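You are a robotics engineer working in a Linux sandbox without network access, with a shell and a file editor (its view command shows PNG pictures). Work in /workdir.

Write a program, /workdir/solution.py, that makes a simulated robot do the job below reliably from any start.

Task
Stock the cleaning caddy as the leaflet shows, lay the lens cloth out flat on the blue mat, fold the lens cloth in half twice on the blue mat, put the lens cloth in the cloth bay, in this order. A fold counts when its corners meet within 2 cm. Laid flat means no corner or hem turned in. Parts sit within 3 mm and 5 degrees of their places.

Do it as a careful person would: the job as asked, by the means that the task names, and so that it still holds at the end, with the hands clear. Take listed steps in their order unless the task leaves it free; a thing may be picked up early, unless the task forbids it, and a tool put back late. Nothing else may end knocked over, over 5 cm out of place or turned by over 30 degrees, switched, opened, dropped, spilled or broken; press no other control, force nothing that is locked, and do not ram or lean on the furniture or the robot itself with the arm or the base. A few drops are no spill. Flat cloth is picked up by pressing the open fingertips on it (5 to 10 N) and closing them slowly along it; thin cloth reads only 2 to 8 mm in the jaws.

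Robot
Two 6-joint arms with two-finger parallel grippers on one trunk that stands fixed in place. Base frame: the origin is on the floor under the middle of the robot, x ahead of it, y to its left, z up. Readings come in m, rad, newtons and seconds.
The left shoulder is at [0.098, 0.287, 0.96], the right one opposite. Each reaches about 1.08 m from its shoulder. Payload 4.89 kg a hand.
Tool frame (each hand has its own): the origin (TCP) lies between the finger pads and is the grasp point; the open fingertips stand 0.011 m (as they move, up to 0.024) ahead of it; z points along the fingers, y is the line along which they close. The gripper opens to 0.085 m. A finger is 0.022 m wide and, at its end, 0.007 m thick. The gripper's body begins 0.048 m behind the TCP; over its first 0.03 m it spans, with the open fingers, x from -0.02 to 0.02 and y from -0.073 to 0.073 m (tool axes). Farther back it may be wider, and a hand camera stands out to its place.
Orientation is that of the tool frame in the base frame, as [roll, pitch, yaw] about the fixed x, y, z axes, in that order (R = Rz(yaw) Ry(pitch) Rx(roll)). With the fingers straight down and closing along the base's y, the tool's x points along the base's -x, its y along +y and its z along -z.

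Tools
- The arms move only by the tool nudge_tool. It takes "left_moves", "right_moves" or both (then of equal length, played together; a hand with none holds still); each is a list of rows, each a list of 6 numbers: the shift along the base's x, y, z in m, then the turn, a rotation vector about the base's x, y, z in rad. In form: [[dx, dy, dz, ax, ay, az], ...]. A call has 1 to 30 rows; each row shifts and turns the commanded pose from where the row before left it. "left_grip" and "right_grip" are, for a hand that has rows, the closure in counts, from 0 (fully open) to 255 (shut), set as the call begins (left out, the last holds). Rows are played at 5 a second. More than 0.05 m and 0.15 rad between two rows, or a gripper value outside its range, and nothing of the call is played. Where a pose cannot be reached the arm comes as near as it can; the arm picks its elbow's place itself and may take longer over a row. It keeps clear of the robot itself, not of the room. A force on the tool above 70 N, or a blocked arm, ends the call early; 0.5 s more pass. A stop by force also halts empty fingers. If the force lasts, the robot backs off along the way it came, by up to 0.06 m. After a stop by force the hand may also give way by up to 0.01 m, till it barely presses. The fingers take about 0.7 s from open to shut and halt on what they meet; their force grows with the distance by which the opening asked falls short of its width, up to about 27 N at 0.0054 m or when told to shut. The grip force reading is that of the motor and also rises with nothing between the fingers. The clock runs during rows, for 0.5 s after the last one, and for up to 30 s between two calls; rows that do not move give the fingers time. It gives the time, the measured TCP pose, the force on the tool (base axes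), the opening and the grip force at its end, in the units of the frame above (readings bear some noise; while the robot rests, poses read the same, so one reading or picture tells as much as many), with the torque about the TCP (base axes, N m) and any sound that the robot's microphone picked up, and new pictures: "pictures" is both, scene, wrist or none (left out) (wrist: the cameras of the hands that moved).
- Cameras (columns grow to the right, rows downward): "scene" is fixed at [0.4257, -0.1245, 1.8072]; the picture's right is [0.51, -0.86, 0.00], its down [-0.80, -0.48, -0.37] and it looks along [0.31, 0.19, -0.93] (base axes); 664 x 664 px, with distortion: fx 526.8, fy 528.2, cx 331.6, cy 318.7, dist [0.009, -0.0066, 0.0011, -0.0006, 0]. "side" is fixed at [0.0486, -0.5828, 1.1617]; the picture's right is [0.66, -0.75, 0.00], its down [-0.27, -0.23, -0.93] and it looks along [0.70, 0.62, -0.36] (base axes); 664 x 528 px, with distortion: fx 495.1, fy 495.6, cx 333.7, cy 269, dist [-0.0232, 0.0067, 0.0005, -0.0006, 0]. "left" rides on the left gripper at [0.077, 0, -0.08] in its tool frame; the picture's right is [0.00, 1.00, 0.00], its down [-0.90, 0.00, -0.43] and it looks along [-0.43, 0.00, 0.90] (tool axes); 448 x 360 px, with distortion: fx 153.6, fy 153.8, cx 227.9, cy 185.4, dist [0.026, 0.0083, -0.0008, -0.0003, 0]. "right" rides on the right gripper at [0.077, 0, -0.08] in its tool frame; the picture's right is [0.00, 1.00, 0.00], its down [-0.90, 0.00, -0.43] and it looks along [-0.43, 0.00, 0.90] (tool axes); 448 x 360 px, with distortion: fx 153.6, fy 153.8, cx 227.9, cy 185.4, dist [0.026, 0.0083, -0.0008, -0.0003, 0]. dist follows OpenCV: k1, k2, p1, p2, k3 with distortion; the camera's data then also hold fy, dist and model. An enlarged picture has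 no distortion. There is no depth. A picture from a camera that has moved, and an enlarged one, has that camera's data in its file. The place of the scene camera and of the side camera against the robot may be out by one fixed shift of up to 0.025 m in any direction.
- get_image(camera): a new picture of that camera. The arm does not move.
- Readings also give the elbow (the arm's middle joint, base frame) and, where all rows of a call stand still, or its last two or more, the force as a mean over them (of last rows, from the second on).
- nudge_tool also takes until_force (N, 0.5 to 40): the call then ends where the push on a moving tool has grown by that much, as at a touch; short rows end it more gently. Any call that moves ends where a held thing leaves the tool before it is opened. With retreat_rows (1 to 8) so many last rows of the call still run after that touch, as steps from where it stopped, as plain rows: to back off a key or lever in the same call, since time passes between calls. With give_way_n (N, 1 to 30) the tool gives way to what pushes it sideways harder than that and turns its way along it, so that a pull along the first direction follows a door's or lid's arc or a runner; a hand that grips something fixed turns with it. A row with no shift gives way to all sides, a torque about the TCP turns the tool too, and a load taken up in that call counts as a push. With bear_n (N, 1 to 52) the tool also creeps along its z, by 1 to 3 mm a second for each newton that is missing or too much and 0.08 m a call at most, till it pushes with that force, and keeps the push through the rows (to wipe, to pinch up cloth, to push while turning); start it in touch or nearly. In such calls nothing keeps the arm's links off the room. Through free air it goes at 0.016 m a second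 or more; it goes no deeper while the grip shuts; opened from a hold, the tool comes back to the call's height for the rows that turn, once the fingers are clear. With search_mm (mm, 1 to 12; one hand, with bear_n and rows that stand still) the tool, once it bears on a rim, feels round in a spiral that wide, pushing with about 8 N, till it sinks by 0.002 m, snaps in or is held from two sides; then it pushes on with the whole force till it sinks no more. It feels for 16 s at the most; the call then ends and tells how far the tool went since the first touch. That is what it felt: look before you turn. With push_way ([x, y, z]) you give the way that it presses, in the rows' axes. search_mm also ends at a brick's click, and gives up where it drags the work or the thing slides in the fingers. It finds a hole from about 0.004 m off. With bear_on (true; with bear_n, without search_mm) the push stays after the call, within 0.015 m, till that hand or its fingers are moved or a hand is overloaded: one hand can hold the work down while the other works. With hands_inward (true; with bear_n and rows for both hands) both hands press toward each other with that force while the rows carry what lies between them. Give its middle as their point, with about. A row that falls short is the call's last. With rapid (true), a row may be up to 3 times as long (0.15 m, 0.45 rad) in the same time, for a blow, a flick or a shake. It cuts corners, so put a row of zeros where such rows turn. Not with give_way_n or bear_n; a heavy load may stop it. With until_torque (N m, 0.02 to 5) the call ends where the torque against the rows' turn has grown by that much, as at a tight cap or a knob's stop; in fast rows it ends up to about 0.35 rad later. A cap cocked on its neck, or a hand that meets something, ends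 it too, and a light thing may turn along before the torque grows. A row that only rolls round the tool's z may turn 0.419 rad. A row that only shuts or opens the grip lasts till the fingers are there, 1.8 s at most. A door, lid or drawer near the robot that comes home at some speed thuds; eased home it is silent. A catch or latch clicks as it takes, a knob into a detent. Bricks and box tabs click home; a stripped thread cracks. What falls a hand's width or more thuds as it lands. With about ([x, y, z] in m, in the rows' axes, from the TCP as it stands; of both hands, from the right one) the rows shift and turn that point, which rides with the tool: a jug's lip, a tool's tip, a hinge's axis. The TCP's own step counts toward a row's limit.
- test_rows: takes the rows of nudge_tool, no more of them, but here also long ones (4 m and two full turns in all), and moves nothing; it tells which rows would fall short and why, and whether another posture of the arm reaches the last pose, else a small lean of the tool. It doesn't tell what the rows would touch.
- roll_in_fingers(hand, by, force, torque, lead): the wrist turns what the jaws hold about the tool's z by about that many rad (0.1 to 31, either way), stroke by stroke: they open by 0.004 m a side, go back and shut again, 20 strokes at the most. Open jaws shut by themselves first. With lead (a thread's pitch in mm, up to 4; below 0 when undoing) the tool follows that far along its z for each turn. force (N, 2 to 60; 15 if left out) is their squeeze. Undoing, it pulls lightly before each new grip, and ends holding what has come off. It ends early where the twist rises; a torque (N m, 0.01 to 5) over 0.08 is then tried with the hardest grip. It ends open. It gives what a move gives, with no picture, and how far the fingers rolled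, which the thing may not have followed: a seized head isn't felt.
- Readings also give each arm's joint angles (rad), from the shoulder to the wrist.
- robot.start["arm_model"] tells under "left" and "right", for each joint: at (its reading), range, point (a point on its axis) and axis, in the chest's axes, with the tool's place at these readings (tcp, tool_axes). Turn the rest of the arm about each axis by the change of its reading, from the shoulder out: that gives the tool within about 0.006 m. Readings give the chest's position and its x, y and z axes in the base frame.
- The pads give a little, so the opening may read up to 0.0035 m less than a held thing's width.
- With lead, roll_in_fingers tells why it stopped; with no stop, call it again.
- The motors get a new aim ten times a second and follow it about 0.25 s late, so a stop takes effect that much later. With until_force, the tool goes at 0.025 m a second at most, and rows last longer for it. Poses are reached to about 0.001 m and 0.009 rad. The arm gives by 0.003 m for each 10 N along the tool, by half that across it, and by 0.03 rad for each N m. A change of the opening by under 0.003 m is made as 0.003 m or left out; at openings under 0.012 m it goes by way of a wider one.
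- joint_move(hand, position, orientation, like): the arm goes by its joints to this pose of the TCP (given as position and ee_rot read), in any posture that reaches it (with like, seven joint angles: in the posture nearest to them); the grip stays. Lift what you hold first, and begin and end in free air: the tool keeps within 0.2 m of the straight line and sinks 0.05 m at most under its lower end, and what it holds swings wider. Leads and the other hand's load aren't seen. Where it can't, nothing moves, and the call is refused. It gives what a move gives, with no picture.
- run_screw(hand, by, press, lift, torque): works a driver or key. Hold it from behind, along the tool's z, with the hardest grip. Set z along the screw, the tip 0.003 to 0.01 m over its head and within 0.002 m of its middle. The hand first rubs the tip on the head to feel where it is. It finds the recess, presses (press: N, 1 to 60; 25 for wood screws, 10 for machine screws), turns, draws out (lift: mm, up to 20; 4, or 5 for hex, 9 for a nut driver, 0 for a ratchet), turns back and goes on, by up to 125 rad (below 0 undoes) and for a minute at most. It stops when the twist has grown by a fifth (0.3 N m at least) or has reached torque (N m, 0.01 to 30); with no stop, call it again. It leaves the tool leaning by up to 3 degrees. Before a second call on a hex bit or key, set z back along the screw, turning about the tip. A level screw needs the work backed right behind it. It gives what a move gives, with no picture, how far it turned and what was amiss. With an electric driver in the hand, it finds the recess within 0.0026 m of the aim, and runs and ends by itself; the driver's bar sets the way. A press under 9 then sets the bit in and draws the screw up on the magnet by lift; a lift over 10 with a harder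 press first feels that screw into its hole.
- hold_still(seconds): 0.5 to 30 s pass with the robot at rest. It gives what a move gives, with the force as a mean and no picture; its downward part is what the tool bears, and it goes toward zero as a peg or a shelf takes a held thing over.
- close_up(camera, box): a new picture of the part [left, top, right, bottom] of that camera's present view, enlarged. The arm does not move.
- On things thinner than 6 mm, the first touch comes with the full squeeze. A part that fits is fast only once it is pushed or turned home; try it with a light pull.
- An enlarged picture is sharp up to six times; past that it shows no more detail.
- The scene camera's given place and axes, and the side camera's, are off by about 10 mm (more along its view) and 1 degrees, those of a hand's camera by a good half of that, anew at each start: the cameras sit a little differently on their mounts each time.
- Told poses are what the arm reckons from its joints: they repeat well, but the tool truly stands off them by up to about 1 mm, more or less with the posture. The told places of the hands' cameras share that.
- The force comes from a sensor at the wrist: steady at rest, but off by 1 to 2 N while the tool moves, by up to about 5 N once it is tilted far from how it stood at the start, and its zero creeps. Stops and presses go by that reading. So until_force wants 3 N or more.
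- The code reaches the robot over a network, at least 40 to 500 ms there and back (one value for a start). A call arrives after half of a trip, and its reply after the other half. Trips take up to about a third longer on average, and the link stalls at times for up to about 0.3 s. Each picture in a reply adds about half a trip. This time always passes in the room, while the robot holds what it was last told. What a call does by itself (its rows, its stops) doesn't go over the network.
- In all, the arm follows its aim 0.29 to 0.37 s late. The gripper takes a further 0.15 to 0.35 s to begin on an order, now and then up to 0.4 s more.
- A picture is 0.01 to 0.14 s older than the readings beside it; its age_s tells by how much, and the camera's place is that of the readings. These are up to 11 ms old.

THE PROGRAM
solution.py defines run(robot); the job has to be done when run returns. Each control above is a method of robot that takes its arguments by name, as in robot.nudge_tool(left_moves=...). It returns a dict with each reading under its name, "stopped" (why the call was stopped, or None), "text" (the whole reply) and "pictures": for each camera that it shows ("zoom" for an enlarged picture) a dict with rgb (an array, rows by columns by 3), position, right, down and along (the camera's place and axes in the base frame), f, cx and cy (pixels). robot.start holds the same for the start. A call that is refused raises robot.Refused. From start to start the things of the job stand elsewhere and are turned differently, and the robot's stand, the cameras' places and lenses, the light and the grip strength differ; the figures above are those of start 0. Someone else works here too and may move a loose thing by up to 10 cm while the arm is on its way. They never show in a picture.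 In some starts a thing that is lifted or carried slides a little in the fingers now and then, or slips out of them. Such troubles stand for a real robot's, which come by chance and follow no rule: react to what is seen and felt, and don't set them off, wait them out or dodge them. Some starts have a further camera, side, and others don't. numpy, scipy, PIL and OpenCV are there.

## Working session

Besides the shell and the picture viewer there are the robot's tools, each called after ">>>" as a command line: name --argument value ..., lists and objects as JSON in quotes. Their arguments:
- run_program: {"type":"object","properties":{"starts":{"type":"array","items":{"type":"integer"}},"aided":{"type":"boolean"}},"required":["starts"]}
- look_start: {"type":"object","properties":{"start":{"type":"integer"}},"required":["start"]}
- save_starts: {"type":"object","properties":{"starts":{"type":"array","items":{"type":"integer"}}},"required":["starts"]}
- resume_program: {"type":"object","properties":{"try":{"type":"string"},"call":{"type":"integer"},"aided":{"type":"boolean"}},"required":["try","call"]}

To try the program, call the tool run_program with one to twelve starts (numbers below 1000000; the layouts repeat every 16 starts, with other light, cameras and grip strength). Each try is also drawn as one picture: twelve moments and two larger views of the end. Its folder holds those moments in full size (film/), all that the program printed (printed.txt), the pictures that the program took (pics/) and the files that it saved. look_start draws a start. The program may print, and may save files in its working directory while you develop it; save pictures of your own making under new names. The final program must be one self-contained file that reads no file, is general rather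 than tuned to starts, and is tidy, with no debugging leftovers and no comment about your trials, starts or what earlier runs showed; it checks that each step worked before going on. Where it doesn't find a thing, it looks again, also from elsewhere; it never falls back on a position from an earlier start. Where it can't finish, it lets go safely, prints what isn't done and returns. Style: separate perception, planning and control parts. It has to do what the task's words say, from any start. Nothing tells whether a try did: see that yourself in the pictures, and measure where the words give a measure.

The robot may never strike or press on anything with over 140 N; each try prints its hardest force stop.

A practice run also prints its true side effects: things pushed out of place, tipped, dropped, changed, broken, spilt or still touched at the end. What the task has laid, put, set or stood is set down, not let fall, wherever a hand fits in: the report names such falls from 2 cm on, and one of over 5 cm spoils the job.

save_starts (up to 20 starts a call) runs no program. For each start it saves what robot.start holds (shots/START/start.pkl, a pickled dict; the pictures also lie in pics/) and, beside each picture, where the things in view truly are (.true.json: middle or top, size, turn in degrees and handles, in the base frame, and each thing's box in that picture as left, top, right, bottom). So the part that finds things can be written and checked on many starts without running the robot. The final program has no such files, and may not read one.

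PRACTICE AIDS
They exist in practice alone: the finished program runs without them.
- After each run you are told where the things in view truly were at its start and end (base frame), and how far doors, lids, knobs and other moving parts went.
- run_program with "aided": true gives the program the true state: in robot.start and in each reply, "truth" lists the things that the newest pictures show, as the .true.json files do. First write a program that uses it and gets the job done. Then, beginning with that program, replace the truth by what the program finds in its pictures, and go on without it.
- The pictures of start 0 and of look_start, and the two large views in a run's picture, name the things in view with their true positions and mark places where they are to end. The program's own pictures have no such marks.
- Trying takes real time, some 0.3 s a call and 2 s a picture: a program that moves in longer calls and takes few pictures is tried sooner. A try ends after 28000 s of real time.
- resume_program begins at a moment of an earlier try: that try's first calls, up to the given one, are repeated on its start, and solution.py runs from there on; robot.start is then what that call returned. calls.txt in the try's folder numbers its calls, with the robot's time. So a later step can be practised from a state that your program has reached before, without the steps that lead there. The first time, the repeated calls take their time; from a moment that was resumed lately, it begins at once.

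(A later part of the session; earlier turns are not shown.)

View /workdir/v/a.png

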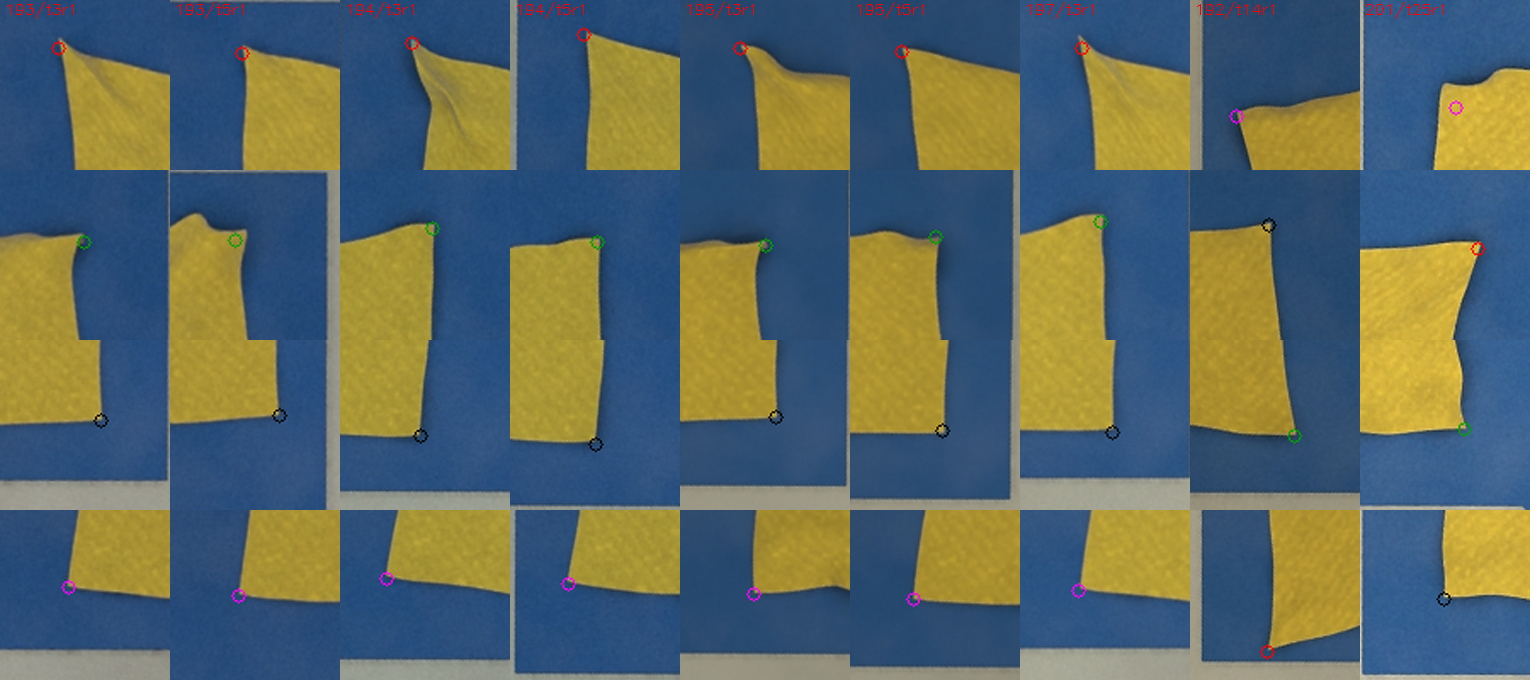

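View /workdir/v/b.png

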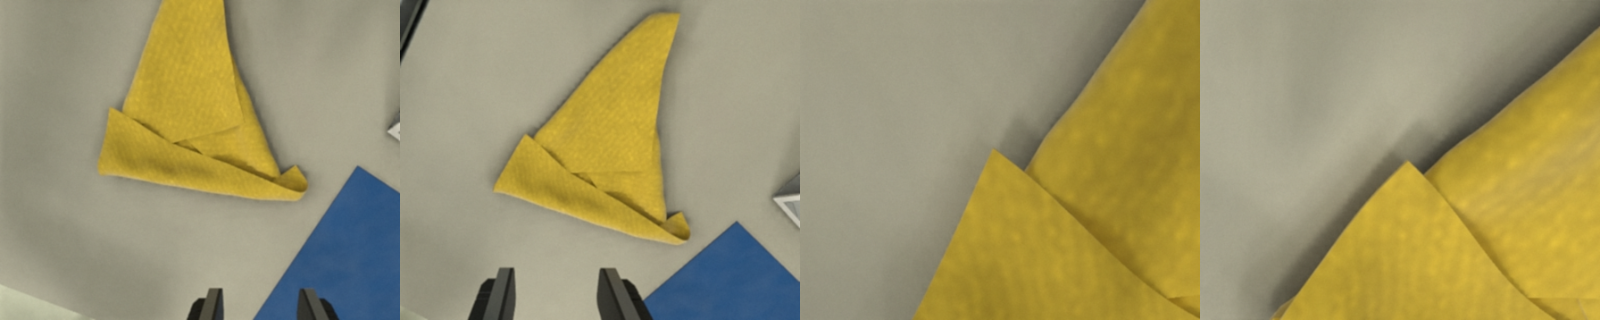

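```bash
cd /workdir && cat build.sh && wc -l src/*.py && cat src/d_view.py && cat src/g_caddy.py
```

```text
#!/bin/bash
# build.sh [extra dev files]: concatenates src and the extras
cd /workdir; cat src/*.py > lib.py; cat lib.py "$@" > solution.py
    15 src/a_head.py
    70 src/b_things.py
    68 src/c_geom.py
   207 src/d_view.py
    69 src/e_mat.py
   249 src/f_parts.py
    68 src/g_caddy.py
   199 src/h_cloth.py
   136 src/m_arm.py
   244 src/n_stock.py
   194 src/o_cloth.py
   111 src/s_control.py
   362 src/t_stock.py
   564 src/u_cloth.py
    39 src/w_run.py
  2595 total

# ---------------------------------------------------------------- perception: pictures and edges

BENCH_COLOUR = np.array([168.0, 164.0, 145.0])
COLOURS = {     # ranges of brightness, redness and blueness against the bench, and the softness of their ends
    "red": ((-1.6, 0.2), (0.75, 2.0), (-0.3, 0.2), 0.3),
    "orange": ((-1.2, 0.2), (0.38, 0.8), (-1.2, -0.35), 0.2),
    "yellow": ((-1.2, 0.3), (0.0, 0.3), (-1.6, -0.45), 0.2),
    "green": ((-1.3, 0.1), (-1.0, -0.22), (-0.7, -0.12), 0.18),
    "blue": ((-1.2, 0.2), (-1.0, -0.22), (0.3, 0.9), 0.25),
    "glass": ((-0.8, 0.5), (-0.4, 0.0), (0.15, 0.45), 0.12),
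    "purple": ((-1.2, 0.2), (0.12, 0.45), (0.4, 1.0), 0.25),
    "white": ((0.06, 0.9), (-0.08, 0.05), (0.06, 0.16), 0.2),
    "metal": ((-1.0, 0.5), (-0.15, 0.15), (-0.15, 0.15), 0.2),
    "grey": ((-1.4, -0.45), (-0.08, 0.1), (-0.02, 0.16), 0.2),
    "black": ((-4.0, -1.1), (-0.2, 0.2), (-0.15, 0.25), 0.4),
}


@dataclass
class HandState:
    position: np.ndarray
    axes: np.ndarray
    opening: float


class View:
    """A picture with its camera. `mount` (shift and turn in the camera's axes) corrects the told pose."""

    def __init__(self, picture, mount, hand=None):
        self.rgb = np.asarray(picture["rgb"], np.float32)
        self.size = np.array(self.rgb.shape[1::-1])
        self.told_place = np.array(picture["position"], float)
        self.told_axes = np.column_stack([picture[key] for key in ("right", "down", "along")])
        self.focal = np.array([picture["f"], picture.get("fy", picture["f"])])
        self.centre = np.array([picture["cx"], picture["cy"]]) - 0.5
        self.dist = np.array(picture.get("dist", np.zeros(5)), float)
        self.mount, self.hand = mount, hand
        self.likeness, self.detail, self.steepness = map(cache, (self.likeness, self.detail, self.steepness))

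    @property
    def place(self):
        return self.told_place + self.told_axes @ self.mount[:3]

    @property
    def axes(self):
        return self.told_axes @ turn(self.mount[3:])

    def distort(self, xy):
        k1, k2, p1, p2, k3 = self.dist
        x, y = xy[..., 0], xy[..., 1]
        r2 = x * x + y * y
        gain = 1 + r2 * (k1 + r2 * (k2 + r2 * k3))
        return np.stack([x * gain + 2 * p1 * x * y + p2 * (r2 + 2 * x * x),
                         y * gain + p1 * (r2 + 2 * y * y) + 2 * p2 * x * y], axis=-1)

    def pixel(self, points):
        seen = (np.asarray(points, float) - self.place) @ self.axes
        xy = seen[..., :2] / np.maximum(seen[..., 2:], 1e-3)
        return (self.distort(xy) if self.dist.any() else xy) * self.focal + self.centre

    def on_plane(self, pixels, z):
        wanted = (np.asarray(pixels, float) - self.centre) / self.focal
        xy = wanted.copy()
        for _ in range(8 if self.dist.any() else 0):
            xy += 0.8 * (wanted - self.distort(xy))
        rays = np.concatenate([xy, np.ones_like(xy[..., :1])], axis=-1) @ self.axes.T
        return self.place + rays * ((z - self.place[2]) / rays[..., 2])[..., None]

    def scale(self, point):
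        """Pixels per metre at the point."""
        return self.focal[0] / ((np.asarray(point) - self.place) @ self.axes[:, 2])

    def shows(self, pixels, margin=2):
        return np.all((pixels > margin) & (pixels < self.size - 1 - margin), axis=-1)

    @cached_property
    def shades(self):
        """Brightness, redness and blueness against the bench, whose colour is the middle one of the pale pixels."""
        pixels = self.rgb[::4, ::4].reshape(-1, 3)
        red, blue = tint(pixels)
        pale = pixels[(abs(red) < 0.22) & (blue > -0.35) & (blue < 0.06) & (pixels.mean(axis=1) > 70)]
        bench = np.median(pale, axis=0) if len(pale) > len(pixels) / 10 else BENCH_COLOUR
        logs = np.log((cv2.GaussianBlur(self.rgb, (0, 0), 0.7) + 8) / (bench + 8)).astype(np.float32)
        return logs.mean(axis=-1), logs[..., 0] - logs[..., 1], logs[..., 2] - logs[..., 1]

    def likeness(self, colour):
        """From 0 to 1, how much each pixel has a named colour."""
        *ranges, softness = COLOURS[colour]
        outside = sum(np.maximum(np.maximum(low - shade, shade - high), 0) for shade, (low, high) in zip(self.shades, ranges))
        return np.clip(1 - outside / softness, 0, 1)

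    def detail(self, fine, coarse):
        """The picture's pattern between two sizes, in pixels, free of the light's strength."""
        logs = np.log(self.rgb + 20)
        return cv2.GaussianBlur(logs, (0, 0), fine) - cv2.GaussianBlur(logs, (0, 0), coarse)

    def steepness(self, blur):
        """From 0 to 1, how much each pixel lies on a step of colour."""
        slopes = np.gradient(cv2.GaussianBlur(np.log(self.rgb + 20), (0, 0), blur), axis=(0, 1))
        return np.tanh(np.sqrt(sum(slope ** 2 for slope in slopes).mean(axis=-1)) * blur / 0.1).astype(np.float32)

    def sample(self, pixels, image=None):
        image = self.rgb if image is None else image
        flat = np.clip(pixels, -10, 5000).astype(np.float32).reshape(-1, 2)
        count = len(flat)
        grid = np.resize(flat, (count // 1024 + 1, 1024, 2))
        values = cv2.remap(image, grid[..., 0], grid[..., 1], cv2.INTER_LINEAR, borderMode=cv2.BORDER_REPLICATE)
        return values.reshape((-1,) + image.shape[2:])[:count].reshape(pixels.shape[:-1] + image.shape[2:])

    def box(self, point, radius):
        """The part of the picture round a point, as close_up wants it."""
        half = np.minimum(radius * self.scale(point) * self.size / self.size.min(), self.size / 2)
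        half = np.maximum(half, self.size / 12)
        middle = np.clip(self.pixel(point), half, self.size - half)
        return [int(round(value)) for value in (*(middle - half), *(middle + half))]


class Edges:
    """The steps of colour that a view shows across a model's outline, within `reach` pixels of it.

    `sense` weighs red, green and blue so that the outline's inner side counts more; without it any step counts.
    """
    STEP = 0.5

    def __init__(self, view, points, directions, reach, sense=None):
        pixels = view.pixel(points)
        tangents = unit(view.pixel(points + 1e-4 * directions) - pixels)
        normals = np.column_stack([-tangents[:, 1], tangents[:, 0]])
        self.view, self.pixels, self.normals = view, pixels, normals
        count = int(np.ceil(reach / self.STEP))
        self.offsets = np.arange(-count, count + 1) * self.STEP
        wide = np.arange(-count - 2, count + 3) * self.STEP
        line = pixels[:, None] + normals[:, None] * wide[:, None]
        colours = sum(view.sample(line + side * tangents[:, None]) for side in (-1, 0, 1)) / 3
        steps = colours[:, :-4] - colours[:, 4:]
        contrast = norm(steps) / np.sqrt(3) if sense is None else np.maximum(steps @ np.array(sense, float), 0)
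        self.strength = contrast / (colours.mean(axis=(1, 2))[:, None] + 20) * view.shows(line[:, 2:-2])

    def best(self, least=0.04):
        """The pixel of each point's strongest step, and whether it is a clear one."""
        near = self.strength * (1 - 0.3 * (self.offsets / self.offsets[-1]) ** 2)
        peak = np.clip(near.argmax(axis=1), 1, len(self.offsets) - 2)
        a, b, c = (self.strength[np.arange(len(peak)), peak + k] for k in (-1, 0, 1))
        clear = (b > least) & (b >= a) & (b >= c) & (np.minimum(a, c) > 0)
        offset = self.offsets[peak] + self.STEP * np.where(clear, (a - c) / (2 * (a - 2 * b + c) - 1e-9), 0)
        return self.pixels + self.normals * offset[:, None], clear

    def misses(self, points, found):
        """How far, in pixels, the points lie off the steps that were found."""
        return np.sum((self.view.pixel(points) - found) * self.normals, axis=1)

    def support(self, shifts, slack):
        """For each row of shifts along the normals, the share of the outline within `slack` pixels of a step."""
        steps = cv2.dilate(np.tanh(self.strength / 0.15).astype(np.float32), np.ones((1, 2 * int(slack) + 1)))
        index = np.clip(np.rint((shifts - self.offsets[0]) / self.STEP).astype(int), 0, len(self.offsets) - 1)
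        return steps[np.arange(len(steps)), index].sum(axis=-1) / max(self.view.shows(self.pixels).sum(), len(steps) / 4)


def align(view, points, directions, middle, motions, reaches, sense=None):
    """How far to move an outline so that it lies on the picture's edges, and the share of it that then does.

    `motions` are rows of a shift and a turn about `middle`; each is searched within its reach.
    """
    motions, reaches = np.array(motions, float), np.array(reaches, float)

    def moved(amounts):
        twist = amounts @ motions
        return middle + twist[:3] + (points - middle) @ turn(twist[3:]).T

    def look(amounts, pixels):
        edges = Edges(view, moved(amounts), directions, pixels, sense)
        rates = [edges.misses(moved(amounts + 1e-4 * one), edges.pixels) / 1e-4 for one in np.eye(len(motions))]
        return edges, np.array(rates)

    amounts = np.zeros(len(motions))
    spans = np.percentile(abs(look(amounts, 1)[1]), 90, axis=1) * reaches
    edges, rates = look(amounts, norm(spans) + 3)
    counts = np.clip(np.rint(spans), 0, 12 if len(motions) < 3 else 6).astype(int)
    grid = np.stack(np.meshgrid(*(np.linspace(-r, r, 2 * n + 1) if n else [0.0] for r, n in zip(reaches, counts))), -1)
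    grid = grid.reshape(-1, len(motions))
    coarse = max(1.0, (spans / np.maximum(counts, 1)).max())
    amounts = grid[edges.support(grid @ rates, coarse).argmax()]
    for pixels in (1.5 * coarse + 1, coarse + 1, 2.0):
        edges, rates = look(amounts, pixels)
        found, clear = edges.best()
        misses, change = edges.misses(moved(amounts), found), np.zeros(len(motions))
        for _ in range(4):
            weights = clear / (1 + ((misses + change @ rates) / (pixels / 4)) ** 2)
            change = np.linalg.solve(rates * weights @ rates.T + np.diag(1 / reaches ** 2), -(rates * weights) @ misses)
        amounts = amounts + change
    edges, _ = look(amounts, 2.0)
    return amounts @ motions, edges.support(np.zeros((1, len(points))), 2.0)[0]


def tint(rgb):
    """How far red and blue stand above green, as logarithms."""
    logs = np.log(rgb + 8)
    return logs[..., 0] - logs[..., 1], logs[..., 2] - logs[..., 1]


def blobs(mask, least):
    """The outlines of the mask's patches of at least so many pixels, largest first."""
    outlines = cv2.findContours(mask.astype(np.uint8), cv2.RETR_EXTERNAL, cv2.CHAIN_APPROX_NONE)[0]
    outlines = sorted((o for o in outlines if cv2.contourArea(o) >= least), key=cv2.contourArea, reverse=True)
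    return [outline[:, 0].astype(float) for outline in outlines]


# ---------------------------------------------------------------- perception: the caddy

@dataclass
class Caddy:
    pose: np.ndarray    # x, y, yaw
    top: float
    score: float = 0.0

    def point(self, x, y, depth=0.0):
        return placed([x, y, -depth], self.pose, self.top)

    def seated(self, kind):
        return Part(kind, self.point(*kind.well, WELL_DEPTH), about_z(self.pose[2]))


def caddy_outline(step, filled=()):
    """Points and directions of the edges on the caddy's top, in its own frame."""
    shapes = [rectangle(0, 0, CADDY, 0), rectangle(0, BAY_MIDDLE, BAY, 0)]
    pieces = [along_outline(shape, 2 * step) for shape in shapes]
    for kind in KINDS:
        if kind in filled:
            continue
        if kind.length:
            rim = rectangle(*kind.well, (2 * kind.radius + 0.002, kind.length + 0.002), -0.001)
        else:
            rim = circle(*kind.well, kind.radius + 0.0012, -0.001, int(2 * np.pi * kind.radius / step))
        pieces.append(along_outline(rim, step))
    return np.vstack([points for points, _ in pieces]), np.vstack([directions for _, directions in pieces])


def fit_caddy(guess, view, reach, filled=()):
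    """The caddy near a guess, by the edges on its top."""
    points, directions = caddy_outline(0.005, filled)
    caddy = guess
    for motions, reaches in (([0, 1, 5], [reach, reach, 7 * reach]), ([0, 1, 5, 2], [0.0015, 0.0015, 0.01, 0.0007])):
        twist, score = align(view, placed(points, caddy.pose, caddy.top), directions @ about_z(caddy.pose[2]).T,
                             caddy.point(0, 0), np.eye(6)[motions], reaches)
        caddy = Caddy(caddy.pose + twist[[0, 1, 5]], caddy.top + twist[2], score)
    return caddy


def search_caddy(view, middle, span, top, filled=()):
    """The best match for the caddy with its middle within `span` (x, y) of a point."""
    cell, margin, turns = 0.002, 0.2, 12
    xs, ys = (middle[k] + np.arange(-span[k] - margin, span[k] + margin, cell) for k in (0, 1))
    pixels = view.pixel(np.stack(np.meshgrid(xs, ys, [top], indexing="ij"), axis=-1)[:, :, 0])
    plan = cv2.GaussianBlur(np.log(view.sample(pixels).mean(axis=-1) + 20), (0, 0), 0.7)
    along_x, along_y = np.gradient(plan)
    steps = []
    for angle in np.arange(turns) * np.pi / turns:
        across = abs(along_y * np.cos(angle) - along_x * np.sin(angle))
        along = abs(along_x * np.cos(angle) + along_y * np.sin(angle))
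        step = np.tanh(np.maximum(across - 2 * along, 0) / 0.04) * view.shows(pixels)
        steps.append(np.ascontiguousarray(cv2.dilate(step.astype(np.float32), np.ones((4, 4)))[::2, ::2]))
    points, directions = caddy_outline(0.012, filled)
    edge = int(margin / cell / 2)
    rows, columns = np.array(steps[0].shape) - 2 * edge
    guesses = []
    for yaw in np.arange(0, 2 * np.pi, np.pi / 45):
        cells = np.rint(placed(points, (0, 0, yaw))[:, :2] / cell / 2).astype(int) + edge
        kinds = np.rint((np.arctan2(directions[:, 1], directions[:, 0]) + yaw) / np.pi * turns).astype(int) % turns
        votes = sum(steps[k][i:i + rows, j:j + columns] for k, (i, j) in zip(kinds, cells))
        i, j = np.unravel_index(votes.argmax(), votes.shape)
        guesses.append(Caddy(np.array([xs[2 * (i + edge)], ys[2 * (j + edge)], wrap(yaw)]), top, votes[i, j]))
    guesses.sort(key=lambda caddy: -caddy.score)
    return max((fit_caddy(guess, view, 0.007, filled) for guess in guesses[:4]), key=lambda caddy: caddy.score)
```

```bash
cd /workdir && cat src/u_cloth.py
```

```text
# ---------------------------------------------------------------- the job: handling the cloth

def look_at_cloth(bench, layers=1):
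    """The cloth as the scene camera shows it; if it does not, as a hand's camera does."""
    body, z = bench.body, bench.mat[3] + layers * CLOTH_THICKNESS
    for _ in range(2):
        rough = find_cloth(body.view("scene"), z)
        cloth = rough and find_cloth(body.view("scene", rough.middle, 0.27), z)
        if cloth:
            return cloth
    for hand in HANDS:
        cloth = None if holds(body, hand) else find_cloth(bench.look_down(hand, bench.point(-0.1, 0.3 * SIDE[hand])), z)
        if cloth and bench.on_bench(cloth.middle):
            return cloth
    raise Trouble("the lens cloth was not found")


def survey_cloth(bench, layers=1):
    bench.body.park()
    return look_at_cloth(bench, layers)


def sight_corners(bench, hand, point, radius):
    """The cloth's corners round a point, from two looks of a hand's camera."""
    body, views = bench.body, []
    point, height = at(point, bench.height + 0.01), 0.13 + 0.9 * radius
    for side in (1, -1):
        aside = side * SIDE[hand] * 0.25 * height * heading(arm_bearing(hand, point) + np.pi / 2)
        body.move({hand: [lookout(hand, point - aside, height)]}, {hand: 0.04}, rest=1)
        views.append(body.view(hand, point, radius))
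    return find_corners(views, point[2])


def holds(body, hand):
    return 0.0007 < body.opening(hand) < 0.015


def both_hold(body):
    return all(holds(body, hand) for hand in HANDS)


def come_over(body, poses, opening, height=0.025):
    """Bring the open hands to a height over their poses; gives the reason if they did not get there."""
    if any(stretch(hand, pose) > 0.98 or norm(pose.lean) > 1.15 for hand, pose in poses.items()):
        return "out of reach"
    return (body.travel({hand: tips_at(hand, pose.tip + UP * 0.09, pose.yaw, pose.lean) for hand, pose in poses.items()},
                        dict.fromkeys(poses, opening))
            or body.move({hand: [pose.raised(height)] for hand, pose in poses.items()}, rest=1))


def press(body, poses, opening, force, stages=()):
    """Press the fingertips on the cloth and, still pressing, take the jaws through some openings."""
    body.move({hand: [pose.raised(0.004 - tip_setback(opening))] for hand, pose in poses.items()},
              dict.fromkeys(poses, opening), step=0.02, until_force=10)
    body.stay(poses, 5, bear_n=force, push_way=DOWN)
    for stage in stages:
        body.stay(poses, 2, dict.fromkeys(poses, stage), bear_n=force, push_way=DOWN)
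        body.stay(poses, 2, bear_n=force, push_way=DOWN)


def pinch(body, poses, opening, force=7, stages=()):
    """Press the open fingertips on the cloth and close them along it."""
    press(body, poses, opening, force, stages)
    body.stay(poses, 2, dict.fromkeys(poses, 0.0), bear_n=force, push_way=DOWN)
    return lift_pinch(body, poses)


def lift_pinch(body, hands):
    """Raise the shut hands a little; unless each has cloth, they let go again."""
    body.shift(dict.fromkeys(hands, UP * 0.02), 2)
    if all(body.opening(hand) > 0.0012 for hand in hands):
        return True
    let_go(body, hands)
    return False


def pinch_both(body, cloth, poses, opening):
    """Pinch the cloth with both hands, if it still lies where it was seen."""
    return (workable(poses) and not come_over(body, poses, opening) and cloth.unmoved(body.view("left"), poses["left"].tip)
            and pinch(body, poses, opening))


def pinch_tip(bench, hand, corner, depth, opening, winding=0.0):
    """Pinch a tip of the cloth with the jaws across it, that far inside it."""
    poses = {hand: corner_grip(hand, replace(corner, point=at(corner.point, bench.floor(corner.point) + CLOTH_THICKNESS)), depth, winding)}
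    return not come_over(bench.body, poses, opening, 0.035) and pinch(bench.body, poses, opening, 9)


def take_corner(bench, hand, corner, deeper=0.0):
    """Close the jaws across a corner, a little lower and deeper each time, so that they catch the top layer alone."""
    body, winding = bench.body, corner_turn(hand, corner)
    depth, first, least = (0.019, 0.003, 0.0016) if hand == "left" else (0.016, 0.006, 0.0012)
    pose = corner_grip(hand, corner, depth + deeper, winding)
    if come_over(body, {hand: pose}, 0.04):
        return False
    room = 2 * pose.tip[2] - on_fingertips(pose).tip[2] - bench.floor(corner.point)
    for drop in np.arange(first, min(first + 0.008, room), 0.0012):
        body.move({hand: [pose.shifted(heading(corner.inward) * 1.2 * (drop - first) - UP * drop)]}, {hand: 0.04}, step=0.015, rest=1)
        body.jaws({hand: 0.02})
        body.jaws({hand: 0.0})
        if body.opening(hand) > least:
            return lift_pinch(body, [hand])
        body.jaws({hand: 0.04})
    body.move({hand: [pose.raised(0.01)]}, {hand: 0.03})
    return pinch(body, {hand: corner_grip(hand, corner, 0.024, winding).raised(CLOTH_THICKNESS - room)}, 0.03)


def span_now(body):
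    span = Span.between(*map(body.tip, HANDS))
    return replace(span, twists=np.array([body.pose(hand).yaw - span.angle for hand in HANDS]))


def follow(body, stops, step=0.03):
    """Take the cloth through some spans; tells whether both hands still have it."""
    poses = [span.poses() for span in spans_along(stops, step)]
    stopped = body.move({hand: [both[hand] for both in poses] for hand in HANDS}, step=1.2 * step)
    return not stopped and both_hold(body)


def draw_taut(body, span, most):
    """Part the hands till the cloth pulls at them; gives the span a little short of that."""
    count = int(min(30, (most - span.width) / 0.003))
    if count > 0:
        body.shift({hand: span.outward(hand) * 0.0015 * count for hand in HANDS}, count, until_force=4)
    return replace(span, width=span_now(body).width - 0.005)


def hang(body, span, middle, angle):
    """Lift the pinched cloth till it hangs free and bring it over a place; gives the span there, or None."""
    now = span_now(body)
    span = replace(span, middle=now.middle, angle=now.angle, width=now.width + 0.003)
    lifted = replace(span, tilt=0.0).at_height(middle[2])
    top = replace(lifted, middle=middle, angle=angle)
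    if not follow(body, [span, lifted, top]):
        return None
    body.stay(HANDS, 3)
    return top


def lower(body, span, height):
    """Bring the fingertips to a height over the span."""
    body.move({hand: [on_fingertips(pose).raised(height)] for hand, pose in span.poses().items()}, step=0.01, rest=1)


def lay_down(body, top, end, direction, length, height, drag=0.0):
    """From where the cloth hangs, draw it over the mat to the span's end place."""
    way = [replace(end.shifted(shift), tilt=share * end.tilt) for shift, share in trail(direction, length, height, drag)]
    if not both_hold(body) or not follow(body, [top, *way[:-1]]):
        return False
    lower(body, end, height)
    return True


def drop_hem(body, opening, sweep=np.zeros(3)):
    """Open both hands, moving on by `sweep` so that the inner fingers do not push the hem back, and rise straight."""
    body.shift(dict.fromkeys(HANDS, sweep), 3, dict.fromkeys(HANDS, opening))
    body.shift(dict.fromkeys(HANDS, UP * 0.04), 3)


def let_go(body, hands, away=np.zeros(3), opening=0.035):
    body.stay(hands, 2, dict.fromkeys(hands, opening))
    poses = {hand: body.pose(hand) for hand in hands}
    body.move({hand: [pose.shifted(away * 0.015 - pose.axes[:, 2] * 0.03), tips_at(hand, pose.tip + UP * 0.09, pose.yaw, pose.lean)]
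               for hand, pose in poses.items()}, step=0.025)


def trail_out(bench, hand, turning=0.0):
    """Let the cloth hang from one hand, turn it about so far and draw it out over the mat to the left, still holding it."""
    body, end = bench.body, bench.point(-0.07, 0.25 + 0.05 * SIDE[hand])
    body.park([other for other in HANDS if other != hand])
    now = body.pose(hand)
    yaw = np.copysign(np.pi / 2, np.sin(now.yaw + turning))
    room = min(1.0, (caddy_gap(bench.caddy.pose, end[None]) - 0.14) / 0.43)
    way = [tips_at(hand, end + shift * [1, room, 1], yaw, leaning(SIDE[hand] * LEFT, 0.8 * share)) for shift, share in trail(LEFT, 0.41, 0.02)]
    body.move({hand: [tips_at(hand, at(now.tip, way[0].tip[2]), now.yaw), way[0]]}, step=0.035, rest=4)
    body.move({hand: way[1:]}, step=0.03)


def put_cloth_down(bench):
    """Lay whatever still hangs from the hands on the mat, and let go."""
    body = bench.body
    if both_hold(body):
        span = span_now(body)
        low = replace(span, middle=bench.point(-0.05, 0.1, 0.025), angle=np.pi / 2)
        follow(body, [span, span.shifted(UP * 0.05), replace(low, middle=at(low.middle, span.middle[2] + 0.05)), low])
    held = [hand for hand in HANDS if holds(body, hand)]
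    if len(held) == 1:
        trail_out(bench, *held)
    if held:
        let_go(body, held)


# ---------------------------------------------------------------- the job: laying the cloth flat

def take_first_corner(bench, point, radius, rank):
    """The left hand takes the corner round a point that ranks highest; gives it, or None."""
    rough = max(sight_corners(bench, "left", point, radius), key=rank, default=None)
    close = rough and [corner for corner in sight_corners(bench, "left", rough.point, 0.05) if norm(corner.point - rough.point) < 0.015]
    if not close:
        return None
    corner = replace(rough, point=at(close[0].point, (close[0].point[2] + rough.point[2]) / 2), inward=close[0].inward)
    return corner if take_corner(bench, "left", corner) else None


def turn_back(body, corner):
    """Draw the flap that the left hand holds back over its fold, which bares the next corner."""
    now = body.pose("left")
    start, way = at(now.tip, corner.point[2]), corner.unfolded
    body.move({"left": [tips_at("left", start + way * share + UP * height, now.yaw, leaning(way, lean))
                        for share, height, lean in ((0.4, 0.06, 0.35), (0.8, 0.04, 0.7), (1.15, 0.012, 0.9))]}, step=0.02)


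def take_next_corner(bench, cloth, deeper):
    """The right hand takes the corner that the flap in the left hand has bared; gives it, or None."""
    held = bench.body.tip("left")

    def best(corners):
        corners = [corner for corner in corners if abs(norm(corner.point - held) - 0.22) < 0.035 and corner.notch >= 0.45]
        return max(corners, key=lambda corner: min(corner.notch, 1) - corner.angle - 10 * abs(norm(corner.point - held) - 0.22), default=None)

    rough = best(map(cloth.corner, cloth.tips))
    corner = rough and (best(sight_corners(bench, "right", rough.point, 0.07)) or best(sight_corners(bench, "right", rough.point, 0.1)))
    return corner if corner and take_corner(bench, "right", corner, deeper) else None


def lay_by_corners(bench, turns, way=1):
    """Lift the cloth by the two corners in the hands, turning each so far, and draw it out over the mat: ahead (1) or back (-1)."""
    body, span = bench.body, span_now(bench.body)
    yaws = np.array([body.pose(hand).yaw for hand in HANDS]) + turns
    top = Span(bench.point(-0.03 - 0.09 * way, 0, CLOTH + 0.033), np.pi / 2, min(span.width + 0.03, 0.25), yaws - np.pi / 2)
    if follow(body, [span, replace(span.shifted(UP * 0.08), width=min(span.width, top.width)), top]):
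        top = draw_taut(body, top, 0.292)
        end = replace(top, middle=bench.point(0.144 * way - 0.016, 0, CLOTH_THICKNESS))
        if lay_down(body, top, end, way * AHEAD, 0.29, 0.004):
            let_go(body, HANDS, way * AHEAD)


def open_by_flap(bench, cloth):
    """Open a heap by the corner that is turned over on its top and the one that this hides; tells whether it got a grip."""
    body = bench.body
    first = take_first_corner(bench, cloth.middle, 0.19, lambda corner: min(corner.notch, 1) + 50 * corner.point[2])
    if first and first.turned and norm(first.unfolded) < 0.2:
        turn_back(body, first)
        for deeper in (0.0, 0.005):
            second = holds(body, "left") and take_next_corner(bench, look_at_cloth(bench), deeper)
            if second and both_hold(body):
                lay_by_corners(bench, [corner_turn("left", first), corner_turn("right", second)])
                break
            body.park(["right"])
    return bool(first)


def take_diagonal(bench, cloth):
    """Take two opposite corners of any heap. What hangs lowest from a hand is a corner; from a corner, the opposite one."""
    body = bench.body
    tip = cloth.far_tip(bench.point(0.25, -0.35))
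    for least in (0.36, 0.36, 0.355, 0.3):
        if not pinch_tip(bench, "left", tip, 0.028, 0.045):
            return False
        trail_out(bench, "left", -np.pi / 2 - tip.inward)
        cloth = look_at_cloth(bench)
        tip = cloth.far_tip(body.tip("left"))
        if not holds(body, "left"):
            return False
        if norm(tip.point - body.tip("left")) > least:
            return pinch_tip(bench, "right", tip, 0.034, 0.05)
        let_go(body, ["left"], LEFT)
    return False


def open_by_diagonal(bench, cloth):
    """Open any heap: lay it as a triangle, keep one end of the long side and take the upper layer's tip."""
    body = bench.body
    if not take_diagonal(bench, cloth):
        return
    span = span_now(body)
    end = replace(span, middle=bench.point(-0.16, 0.03, CLOTH_THICKNESS), angle=np.pi / 2, width=min(span.width + 0.01, 0.37))
    top = end.shifted(UP * 0.25 + AHEAD * 0.21)
    if not follow(body, [span, span.shifted(UP * 0.1), top]) or not lay_down(body, top, end, -AHEAD, 0.2, 0.008):
        return
    let_go(body, ["right"], -LEFT)
    for deeper in (0.0, 0.015, 0.03):
        body.park(["right"])
        cloth = look_at_cloth(bench, 2)
        apex = replace(cloth.far_tip(end.middle - AHEAD), inward=np.pi)
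        winding = corner_turn("right", apex)
        if holds(body, "left") and pinch_tip(bench, "right", apex, 0.05 + deeper, 0.05, winding):
            return lay_by_corners(bench, [-np.pi / 4, winding])


def lay_again(bench, cloth, last_way):
    """Lay a cloth anew that lies nearly flat; gives the way that the hands went."""
    plan = plan_relay(cloth, last_way)
    if pinch_both(bench.body, cloth, plan.poses, 0.05):
        lay_by_corners(bench, plan.turns, plan.way)
    return plan.way


def smooth(bench, cloth, slant):
    """Spread the fingers on two opposite corners of the cloth and stroke outward, which draws its puckers out."""
    body, (poses, strokes) = bench.body, plan_smoothing(cloth, slant)
    if workable(poses) and not come_over(body, poses, 0.02) and cloth.unmoved(body.view("left"), poses["left"].tip):
        press(body, poses, 0.02, 9, (0.038, 0.055))
        body.shift(strokes, 4, bear_n=5, push_way=DOWN)
        body.shift(dict.fromkeys(HANDS, UP * 0.03), 3)


def on_mat(bench, cloth):
    return abs(local(cloth.outline, bench.mat)[:, :2]).max() < MAT / 2 + 0.002


def lay_flat(bench, fresh):
    """Lay the cloth flat on the mat; `fresh` if it has not been handled yet."""
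    way, slants, flap_tries = 1, [1, -1], 2 * fresh
    for _ in range(24):
        cloth = survey_cloth(bench)
        if cloth.flat and on_mat(bench, cloth) and (cloth.spread > 0.935 or not slants):
            return cloth
        if cloth.spread > 0.8 and on_mat(bench, cloth) and slants:
            smooth(bench, cloth, slants.pop())
        elif cloth.spread > 0.65:
            way, slants = lay_again(bench, cloth, way), [1, -1]
        else:
            way, slants = 1, [1, -1]
            if flap_tries:
                flap_tries = 0 if open_by_flap(bench, cloth) else flap_tries - 1
            else:
                open_by_diagonal(bench, cloth)
        put_cloth_down(bench)
    raise Trouble("the lens cloth does not lie flat")


# ---------------------------------------------------------------- the job: folding the cloth and putting it away

LOWER_HALF = (  # the hands' way, ahead and up, from the place where the hanging cloth's hem is to land
    (-0.08, 0.296), (-0.07, 0.266), (-0.06, 0.236), (0.06, 0.175), (0.18, 0.15), (0.19, 0.08), (0.15, 0.1))


def sight_hem(bench, guess):
    """The ends of the hem that trails behind the hands, each from its hand's camera, as a span; `guess` is one."""
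    ends = []
    for hand in HANDS:
        cloth = find_cloth(bench.body.view(hand, guess.tip(hand), 0.09), guess.middle[2])
        end = cloth and cloth.corner_near(guess.tip(hand), -guess.ahead, guess.outward(hand))
        ends.append(end if cloth and norm(end - guess.tip(hand)) < 0.06 else guess.tip(hand))
    return Span.between(*ends)


def lay_lower_half(bench, top, start):
    """Draw the hanging cloth's lower half out from a place; gives the hands' span and the hem that trails, or None."""
    way = [replace(top, middle=start + top.ahead * ahead + UP * up) for ahead, up in LOWER_HALF]
    if not follow(bench.body, [span_now(bench.body), *way], 0.025):
        return None
    bench.body.stay(HANDS, 1)
    return way[-1], sight_hem(bench, replace(top, middle=start - top.ahead * 0.022 - UP * CLOTH_THICKNESS, width=top.width + 0.024))


def fold_once(bench, cloth):
    """Hang the cloth by its near hem, lay its lower half on the mat and bring the hem back over it.

    That way the pinched hem is not turned over. The strip ends with its crease to the left and its near end a
    little over the bench's edge. The weave makes the cloth trail to one side, and the corner on the other side
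    of the pinched hem stand out farther.
    """
    body, span = bench.body, Span.between(*cloth.ends(-AHEAD)).inset(0.012, 0.0115)
    place = bench.point(bench.edge + 0.1295, np.clip(-bench.mat[1], -0.08, 0.08) - 0.055, 2 * CLOTH_THICKNESS)
    start = place + AHEAD * 0.0095
    poses = {hand: on_fingertips(pose) for hand, pose in span.poses(level=True).items()}
    top = pinch_both(body, cloth, poses, 0.045) and hang(body, span, start - LEFT * 0.08 + UP * 0.296, np.pi + bench.mat[2])
    for _ in range(3):
        laid = top and lay_lower_half(bench, top, start)
        if not laid:
            return
        span, hem = laid
        drift, miss = (hem.middle - start) @ AHEAD, (hem.middle - place) @ AHEAD
        if abs(miss) < 0.0055:
            break
        start = start - AHEAD * miss
    end = hem.inset(0.012, (0.012, 0.028) if drift < 0 else (0.028, 0.012)).at_height(start[2])
    end = replace(end, twists=top.twists, width=top.width + np.clip(end.width - top.width, -0.005, 0.004))
    if follow(body, [span, *arch(span, end, ((0.4, 0.085), (0.86, 0.03)))], 0.025):
        lower(body, end, 0.01)
        drop_hem(body, 0.05, -end.ahead * 0.02)


def take_overhang(bench, cloth, span):
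    """Take both layers by their faces where they stand over the bench's edge, with a finger from below."""
    body, opening = bench.body, 0.04
    finger = opening / 2 * (span.ahead * np.cos(span.tilt) - UP * np.sin(span.tilt))
    level = span.shifted(finger - span.ahead * 0.002)
    under = level.shifted(-UP * 0.018)
    before = under.shifted(-span.ahead * 0.045).poses()
    if come_over(body, before, opening, 0.04) or not cloth.unmoved(body.view("left"), span.tip("left") + span.ahead * 0.07):
        return None
    if body.move({hand: [before[hand], under.poses()[hand], level.poses()[hand]] for hand in HANDS}, step=0.015, rest=1):
        return None
    body.jaws(dict.fromkeys(HANDS, opening / 2))
    body.jaws(dict.fromkeys(HANDS, 0.0))
    return level.shifted(UP * 0.02) if lift_pinch(body, HANDS) else None


def overhangs(bench, cloth):
    return bench.edge - local(cloth.ends(-AHEAD), bench.mat)[:, 0]


def fold_again(bench, cloth):
    """Take the strip's near end, draw the strip to where its far end is in easy reach, and lay the near end over on it."""
    body, overhang, aside = bench.body, overhangs(bench, cloth), 0.015
    ends = [bench.point(bench.edge, y) for y in local(cloth.ends(-AHEAD), bench.mat)[:, 1]]
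    span = take_overhang(bench, cloth, replace(Span.between(*ends).inset(aside, 0.0), tilt=-1.0))
    drawn = span and span.shifted(-AHEAD * np.clip(span.middle[0] - 0.558, 0.03, 0.09))
    if not span or not follow(body, [span, drawn], 0.015):
        return
    body.stay(HANDS, 1)
    far = look_at_cloth(bench, 2).ends(AHEAD)[::-1]
    end = Span.between(*far).at_height(bench.mat[3] + 4 * CLOTH_THICKNESS).inset(aside, -overhang - 0.015)
    width = span.width + np.clip(end.width - span.width, -0.004, 0.003)
    end = replace(end.shifted(end.outward("right") * (end.width - width) / 2), width=width, tilt=0.5)
    if follow(body, [drawn, *arch(drawn, end, ((0.12, 0.06), (0.3, 0.095), (0.5, 0.112), (0.7, 0.095), (0.93, 0.026)))], 0.025):
        lower(body, end, 0.006)
        drop_hem(body, 0.05, end.ahead * 0.02)


def flatten(bench, corner, depth, openings):
    """Press down the ridge that a pinch has left at a corner, with the right hand, spreading its fingers through some openings."""
    body, pose = bench.body, corner_grip("right", corner, depth)
    if (hand_clearance(pose, openings[-1], bench.obstacles()) > 0.003
            and not come_over(body, {"right": pose.shifted(heading(corner.inward) * 0.02)}, openings[0], 0.045)):
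        body.move({"right": [pose.raised(0.018)]}, step=0.02)
        press(body, {"right": pose}, openings[0], 8.5, openings[1:])
        body.shift({"right": UP * 0.05}, 4)


def pat_corners(bench, cloth, z):
    flatten(bench, far_corner(cloth, "right", z), 0.03, (0.0, 0.015))


def fold_twice(bench, cloth):
    """Fold the flat cloth twice; tells whether that worked. A fold that did not get going is tried again."""
    for _ in range(5):
        if cloth.flat:
            fold_once(bench, cloth)
        elif cloth.folded(1) and overhangs(bench, cloth).min() > 0:
            print("The lens cloth is folded once.")
            pat_corners(bench, cloth, bench.mat[3] + 3 * CLOTH_THICKNESS)
            bench.body.park()
            fold_again(bench, cloth)
        else:
            break
        put_cloth_down(bench)
        cloth = survey_cloth(bench, 2)
    if not cloth.folded(2) or not on_mat(bench, cloth):
        return False
    print("The lens cloth is folded twice.")
    pat_corners(bench, cloth, bench.mat[3] + 5 * CLOTH_THICKNESS)
    return True


def gather_corner(bench, hand, cloth, guess, ahead):
    """Sweep all layers of a far corner of the folded cloth together between the wide open jaws; gives the grip, or None."""
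    body, inward = bench.body, -unit(ahead + SIDE[hand] * np.cross(UP, ahead))
    if come_over(body, {hand: sweep_grip(hand, cloth, guess, inward)}, STROKE, 0.05):
        return None
    cloth = find_cloth(body.view(hand, guess + inward * 0.02, 0.09), guess[2] + 2 * CLOTH_THICKNESS)
    corner = cloth and at(cloth.corner_near(guess, ahead, SIDE[hand] * np.cross(UP, ahead)), guess[2])
    if not cloth or norm(corner - guess) > 0.045:
        return None
    pose = sweep_grip(hand, cloth, corner, inward)
    body.move({hand: [pose.raised(0.04)]})
    return pose if pinch(body, {hand: pose}, STROKE, 10, (0.055, 0.03)) else None


def take_loose_corners(bench, cloth, guess, ahead):
    """The right hand takes all four corners of the folded cloth; if it sees one left lying, it takes them anew."""
    body = bench.body
    for last in (False, False, True):
        pose = gather_corner(bench, "right", cloth, guess, ahead)
        if not pose:
            return False
        inward = heading(pose.yaw)
        body.move({"right": [pose.shifted(inward * 0.03 + UP * 0.035)]}, step=0.015, rest=2)
        place = np.vstack([circle(*pose.tip[:2], radius, pose.tip[2] + 0.001, 12) for radius in (0.003, 0.007, 0.011)])
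        if last or cloth_share(body.view("right", pose.tip, 0.05), place) < 0.12:
            body.move({"right": [tips_at("right", pose.tip + inward * 0.005 + UP * 0.015, pose.yaw, leaning(-LEFT, 0.45))]}, step=0.015)
            return holds(body, "right")
        body.move({"right": [pose.raised(0.004)]}, step=0.015, rest=1)
        let_go(body, ["right"], opening=0.05)


def lift_folded(bench, cloth):
    """Take the folded cloth by its far corners, the loose ones first, and lift it till it hangs; gives the span, or None."""
    body = bench.body
    right, left = (at(end, bench.mat[3]) for end in cloth.ends(AHEAD))
    ahead = Span.between(left, right).ahead
    if not take_loose_corners(bench, cloth, right, ahead):
        return None
    if not any(gather_corner(bench, "left", cloth, left, ahead) for _ in range(2)) or not both_hold(body):
        let_go(body, HANDS)
        return None
    span = replace(span_now(body), splay=np.array([0.0, 0.45]))
    top = replace(span, middle=at(span.middle - ahead * 0.11, bench.mat[3] + 0.2), tilt=-0.3, splay=np.array([0.2, 0.2]))
    if not follow(body, [span, span.toward(top, 0.3), top], 0.025):
        return None
    return top


def lay_in_bay(bench, top):
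    """Lower the hanging cloth's crease into the bay at its end wall and lay the cloth toward the wells."""
    body, caddy = bench.body, bench.caddy
    end = replace(top, middle=caddy.point(0, BAY_MIDDLE + 0.055, CADDY_HEIGHT - BAY_FLOOR - CLOTH_THICKNESS),
                  angle=wrap(caddy.pose[2] + np.pi), tilt=-0.1)
    way = [replace(end.shifted(UP * up - end.ahead * back), tilt=end.tilt + share * (top.tilt - end.tilt))
           for back, up, share in ((0.11, 0.2, 1), (0.11, 0.15, 1), (0.13, 0.125, 1), (0.105, 0.095, 0.9), (0.035, 0.035, 0.3), (0.003, 0.015, 0))]
    if follow(body, [top, *way], 0.025):
        lower(body, end, 0.007)
        drop_hem(body, 0.038)


def in_bay(caddy, cloth):
    """Whether the cloth lies in the bay, still of the size that two folds give it."""
    return bay_room(caddy, cloth.outline).min() > -0.008 and abs(cloth.size - CLOTH / 2).max() < 0.035


def tidy_in_bay(bench, cloth):
    """Smooth the two corners by which the cloth was carried."""
    z = bench.caddy.top - CADDY_HEIGHT + BAY_FLOOR + 5 * CLOTH_THICKNESS
    for hand in HANDS:
        flatten(bench, far_corner(cloth, hand, z), 0.055, (0.03, 0.045, 0.06))
    pat_corners(bench, survey_cloth(bench, 3), z)


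def put_away(bench):
    """Draw the caddy beside the folded cloth, where both hands reach its bay, and lay the cloth in; tells whether it is in."""
    body = bench.body
    for _ in range(5):
        cloth = survey_cloth(bench, 3)
        bench.look_for_caddy()
        if in_bay(bench.caddy, cloth):
            tidy_in_bay(bench, cloth)
            return in_bay(bench.caddy, survey_cloth(bench, 3))
        if not cloth.folded(2) or caddy_gap(bench.caddy.pose, cloth.outline) < 0:
            return False
        goal = beside_cloth(bench.mat, cloth)
        if not bench.caddy_at(goal, 0.013):
            move_caddy(body, bench, goal, 0.013)
            cloth = survey_cloth(bench, 2)
        top = lift_folded(bench, cloth)
        if top:
            lay_in_bay(bench, top)
        put_cloth_down(bench)
    return False


def fetch_cloth(bench):
    """If the cloth lies on the caddy, pinch it and lay it on the mat."""
    for _ in range(3):
        cloth = survey_cloth(bench)
        bench.look_for_caddy()
        if caddy_gap(bench.caddy.pose, cloth.outline) > 0:
            return
        poses = {"right": tips_at("right", level_spot(cloth, bench.caddy), 0.0, level=True)}
        if not come_over(bench.body, poses, 0.045, 0.06) and pinch(bench.body, poses, 0.045, 9):
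            put_cloth_down(bench)
```

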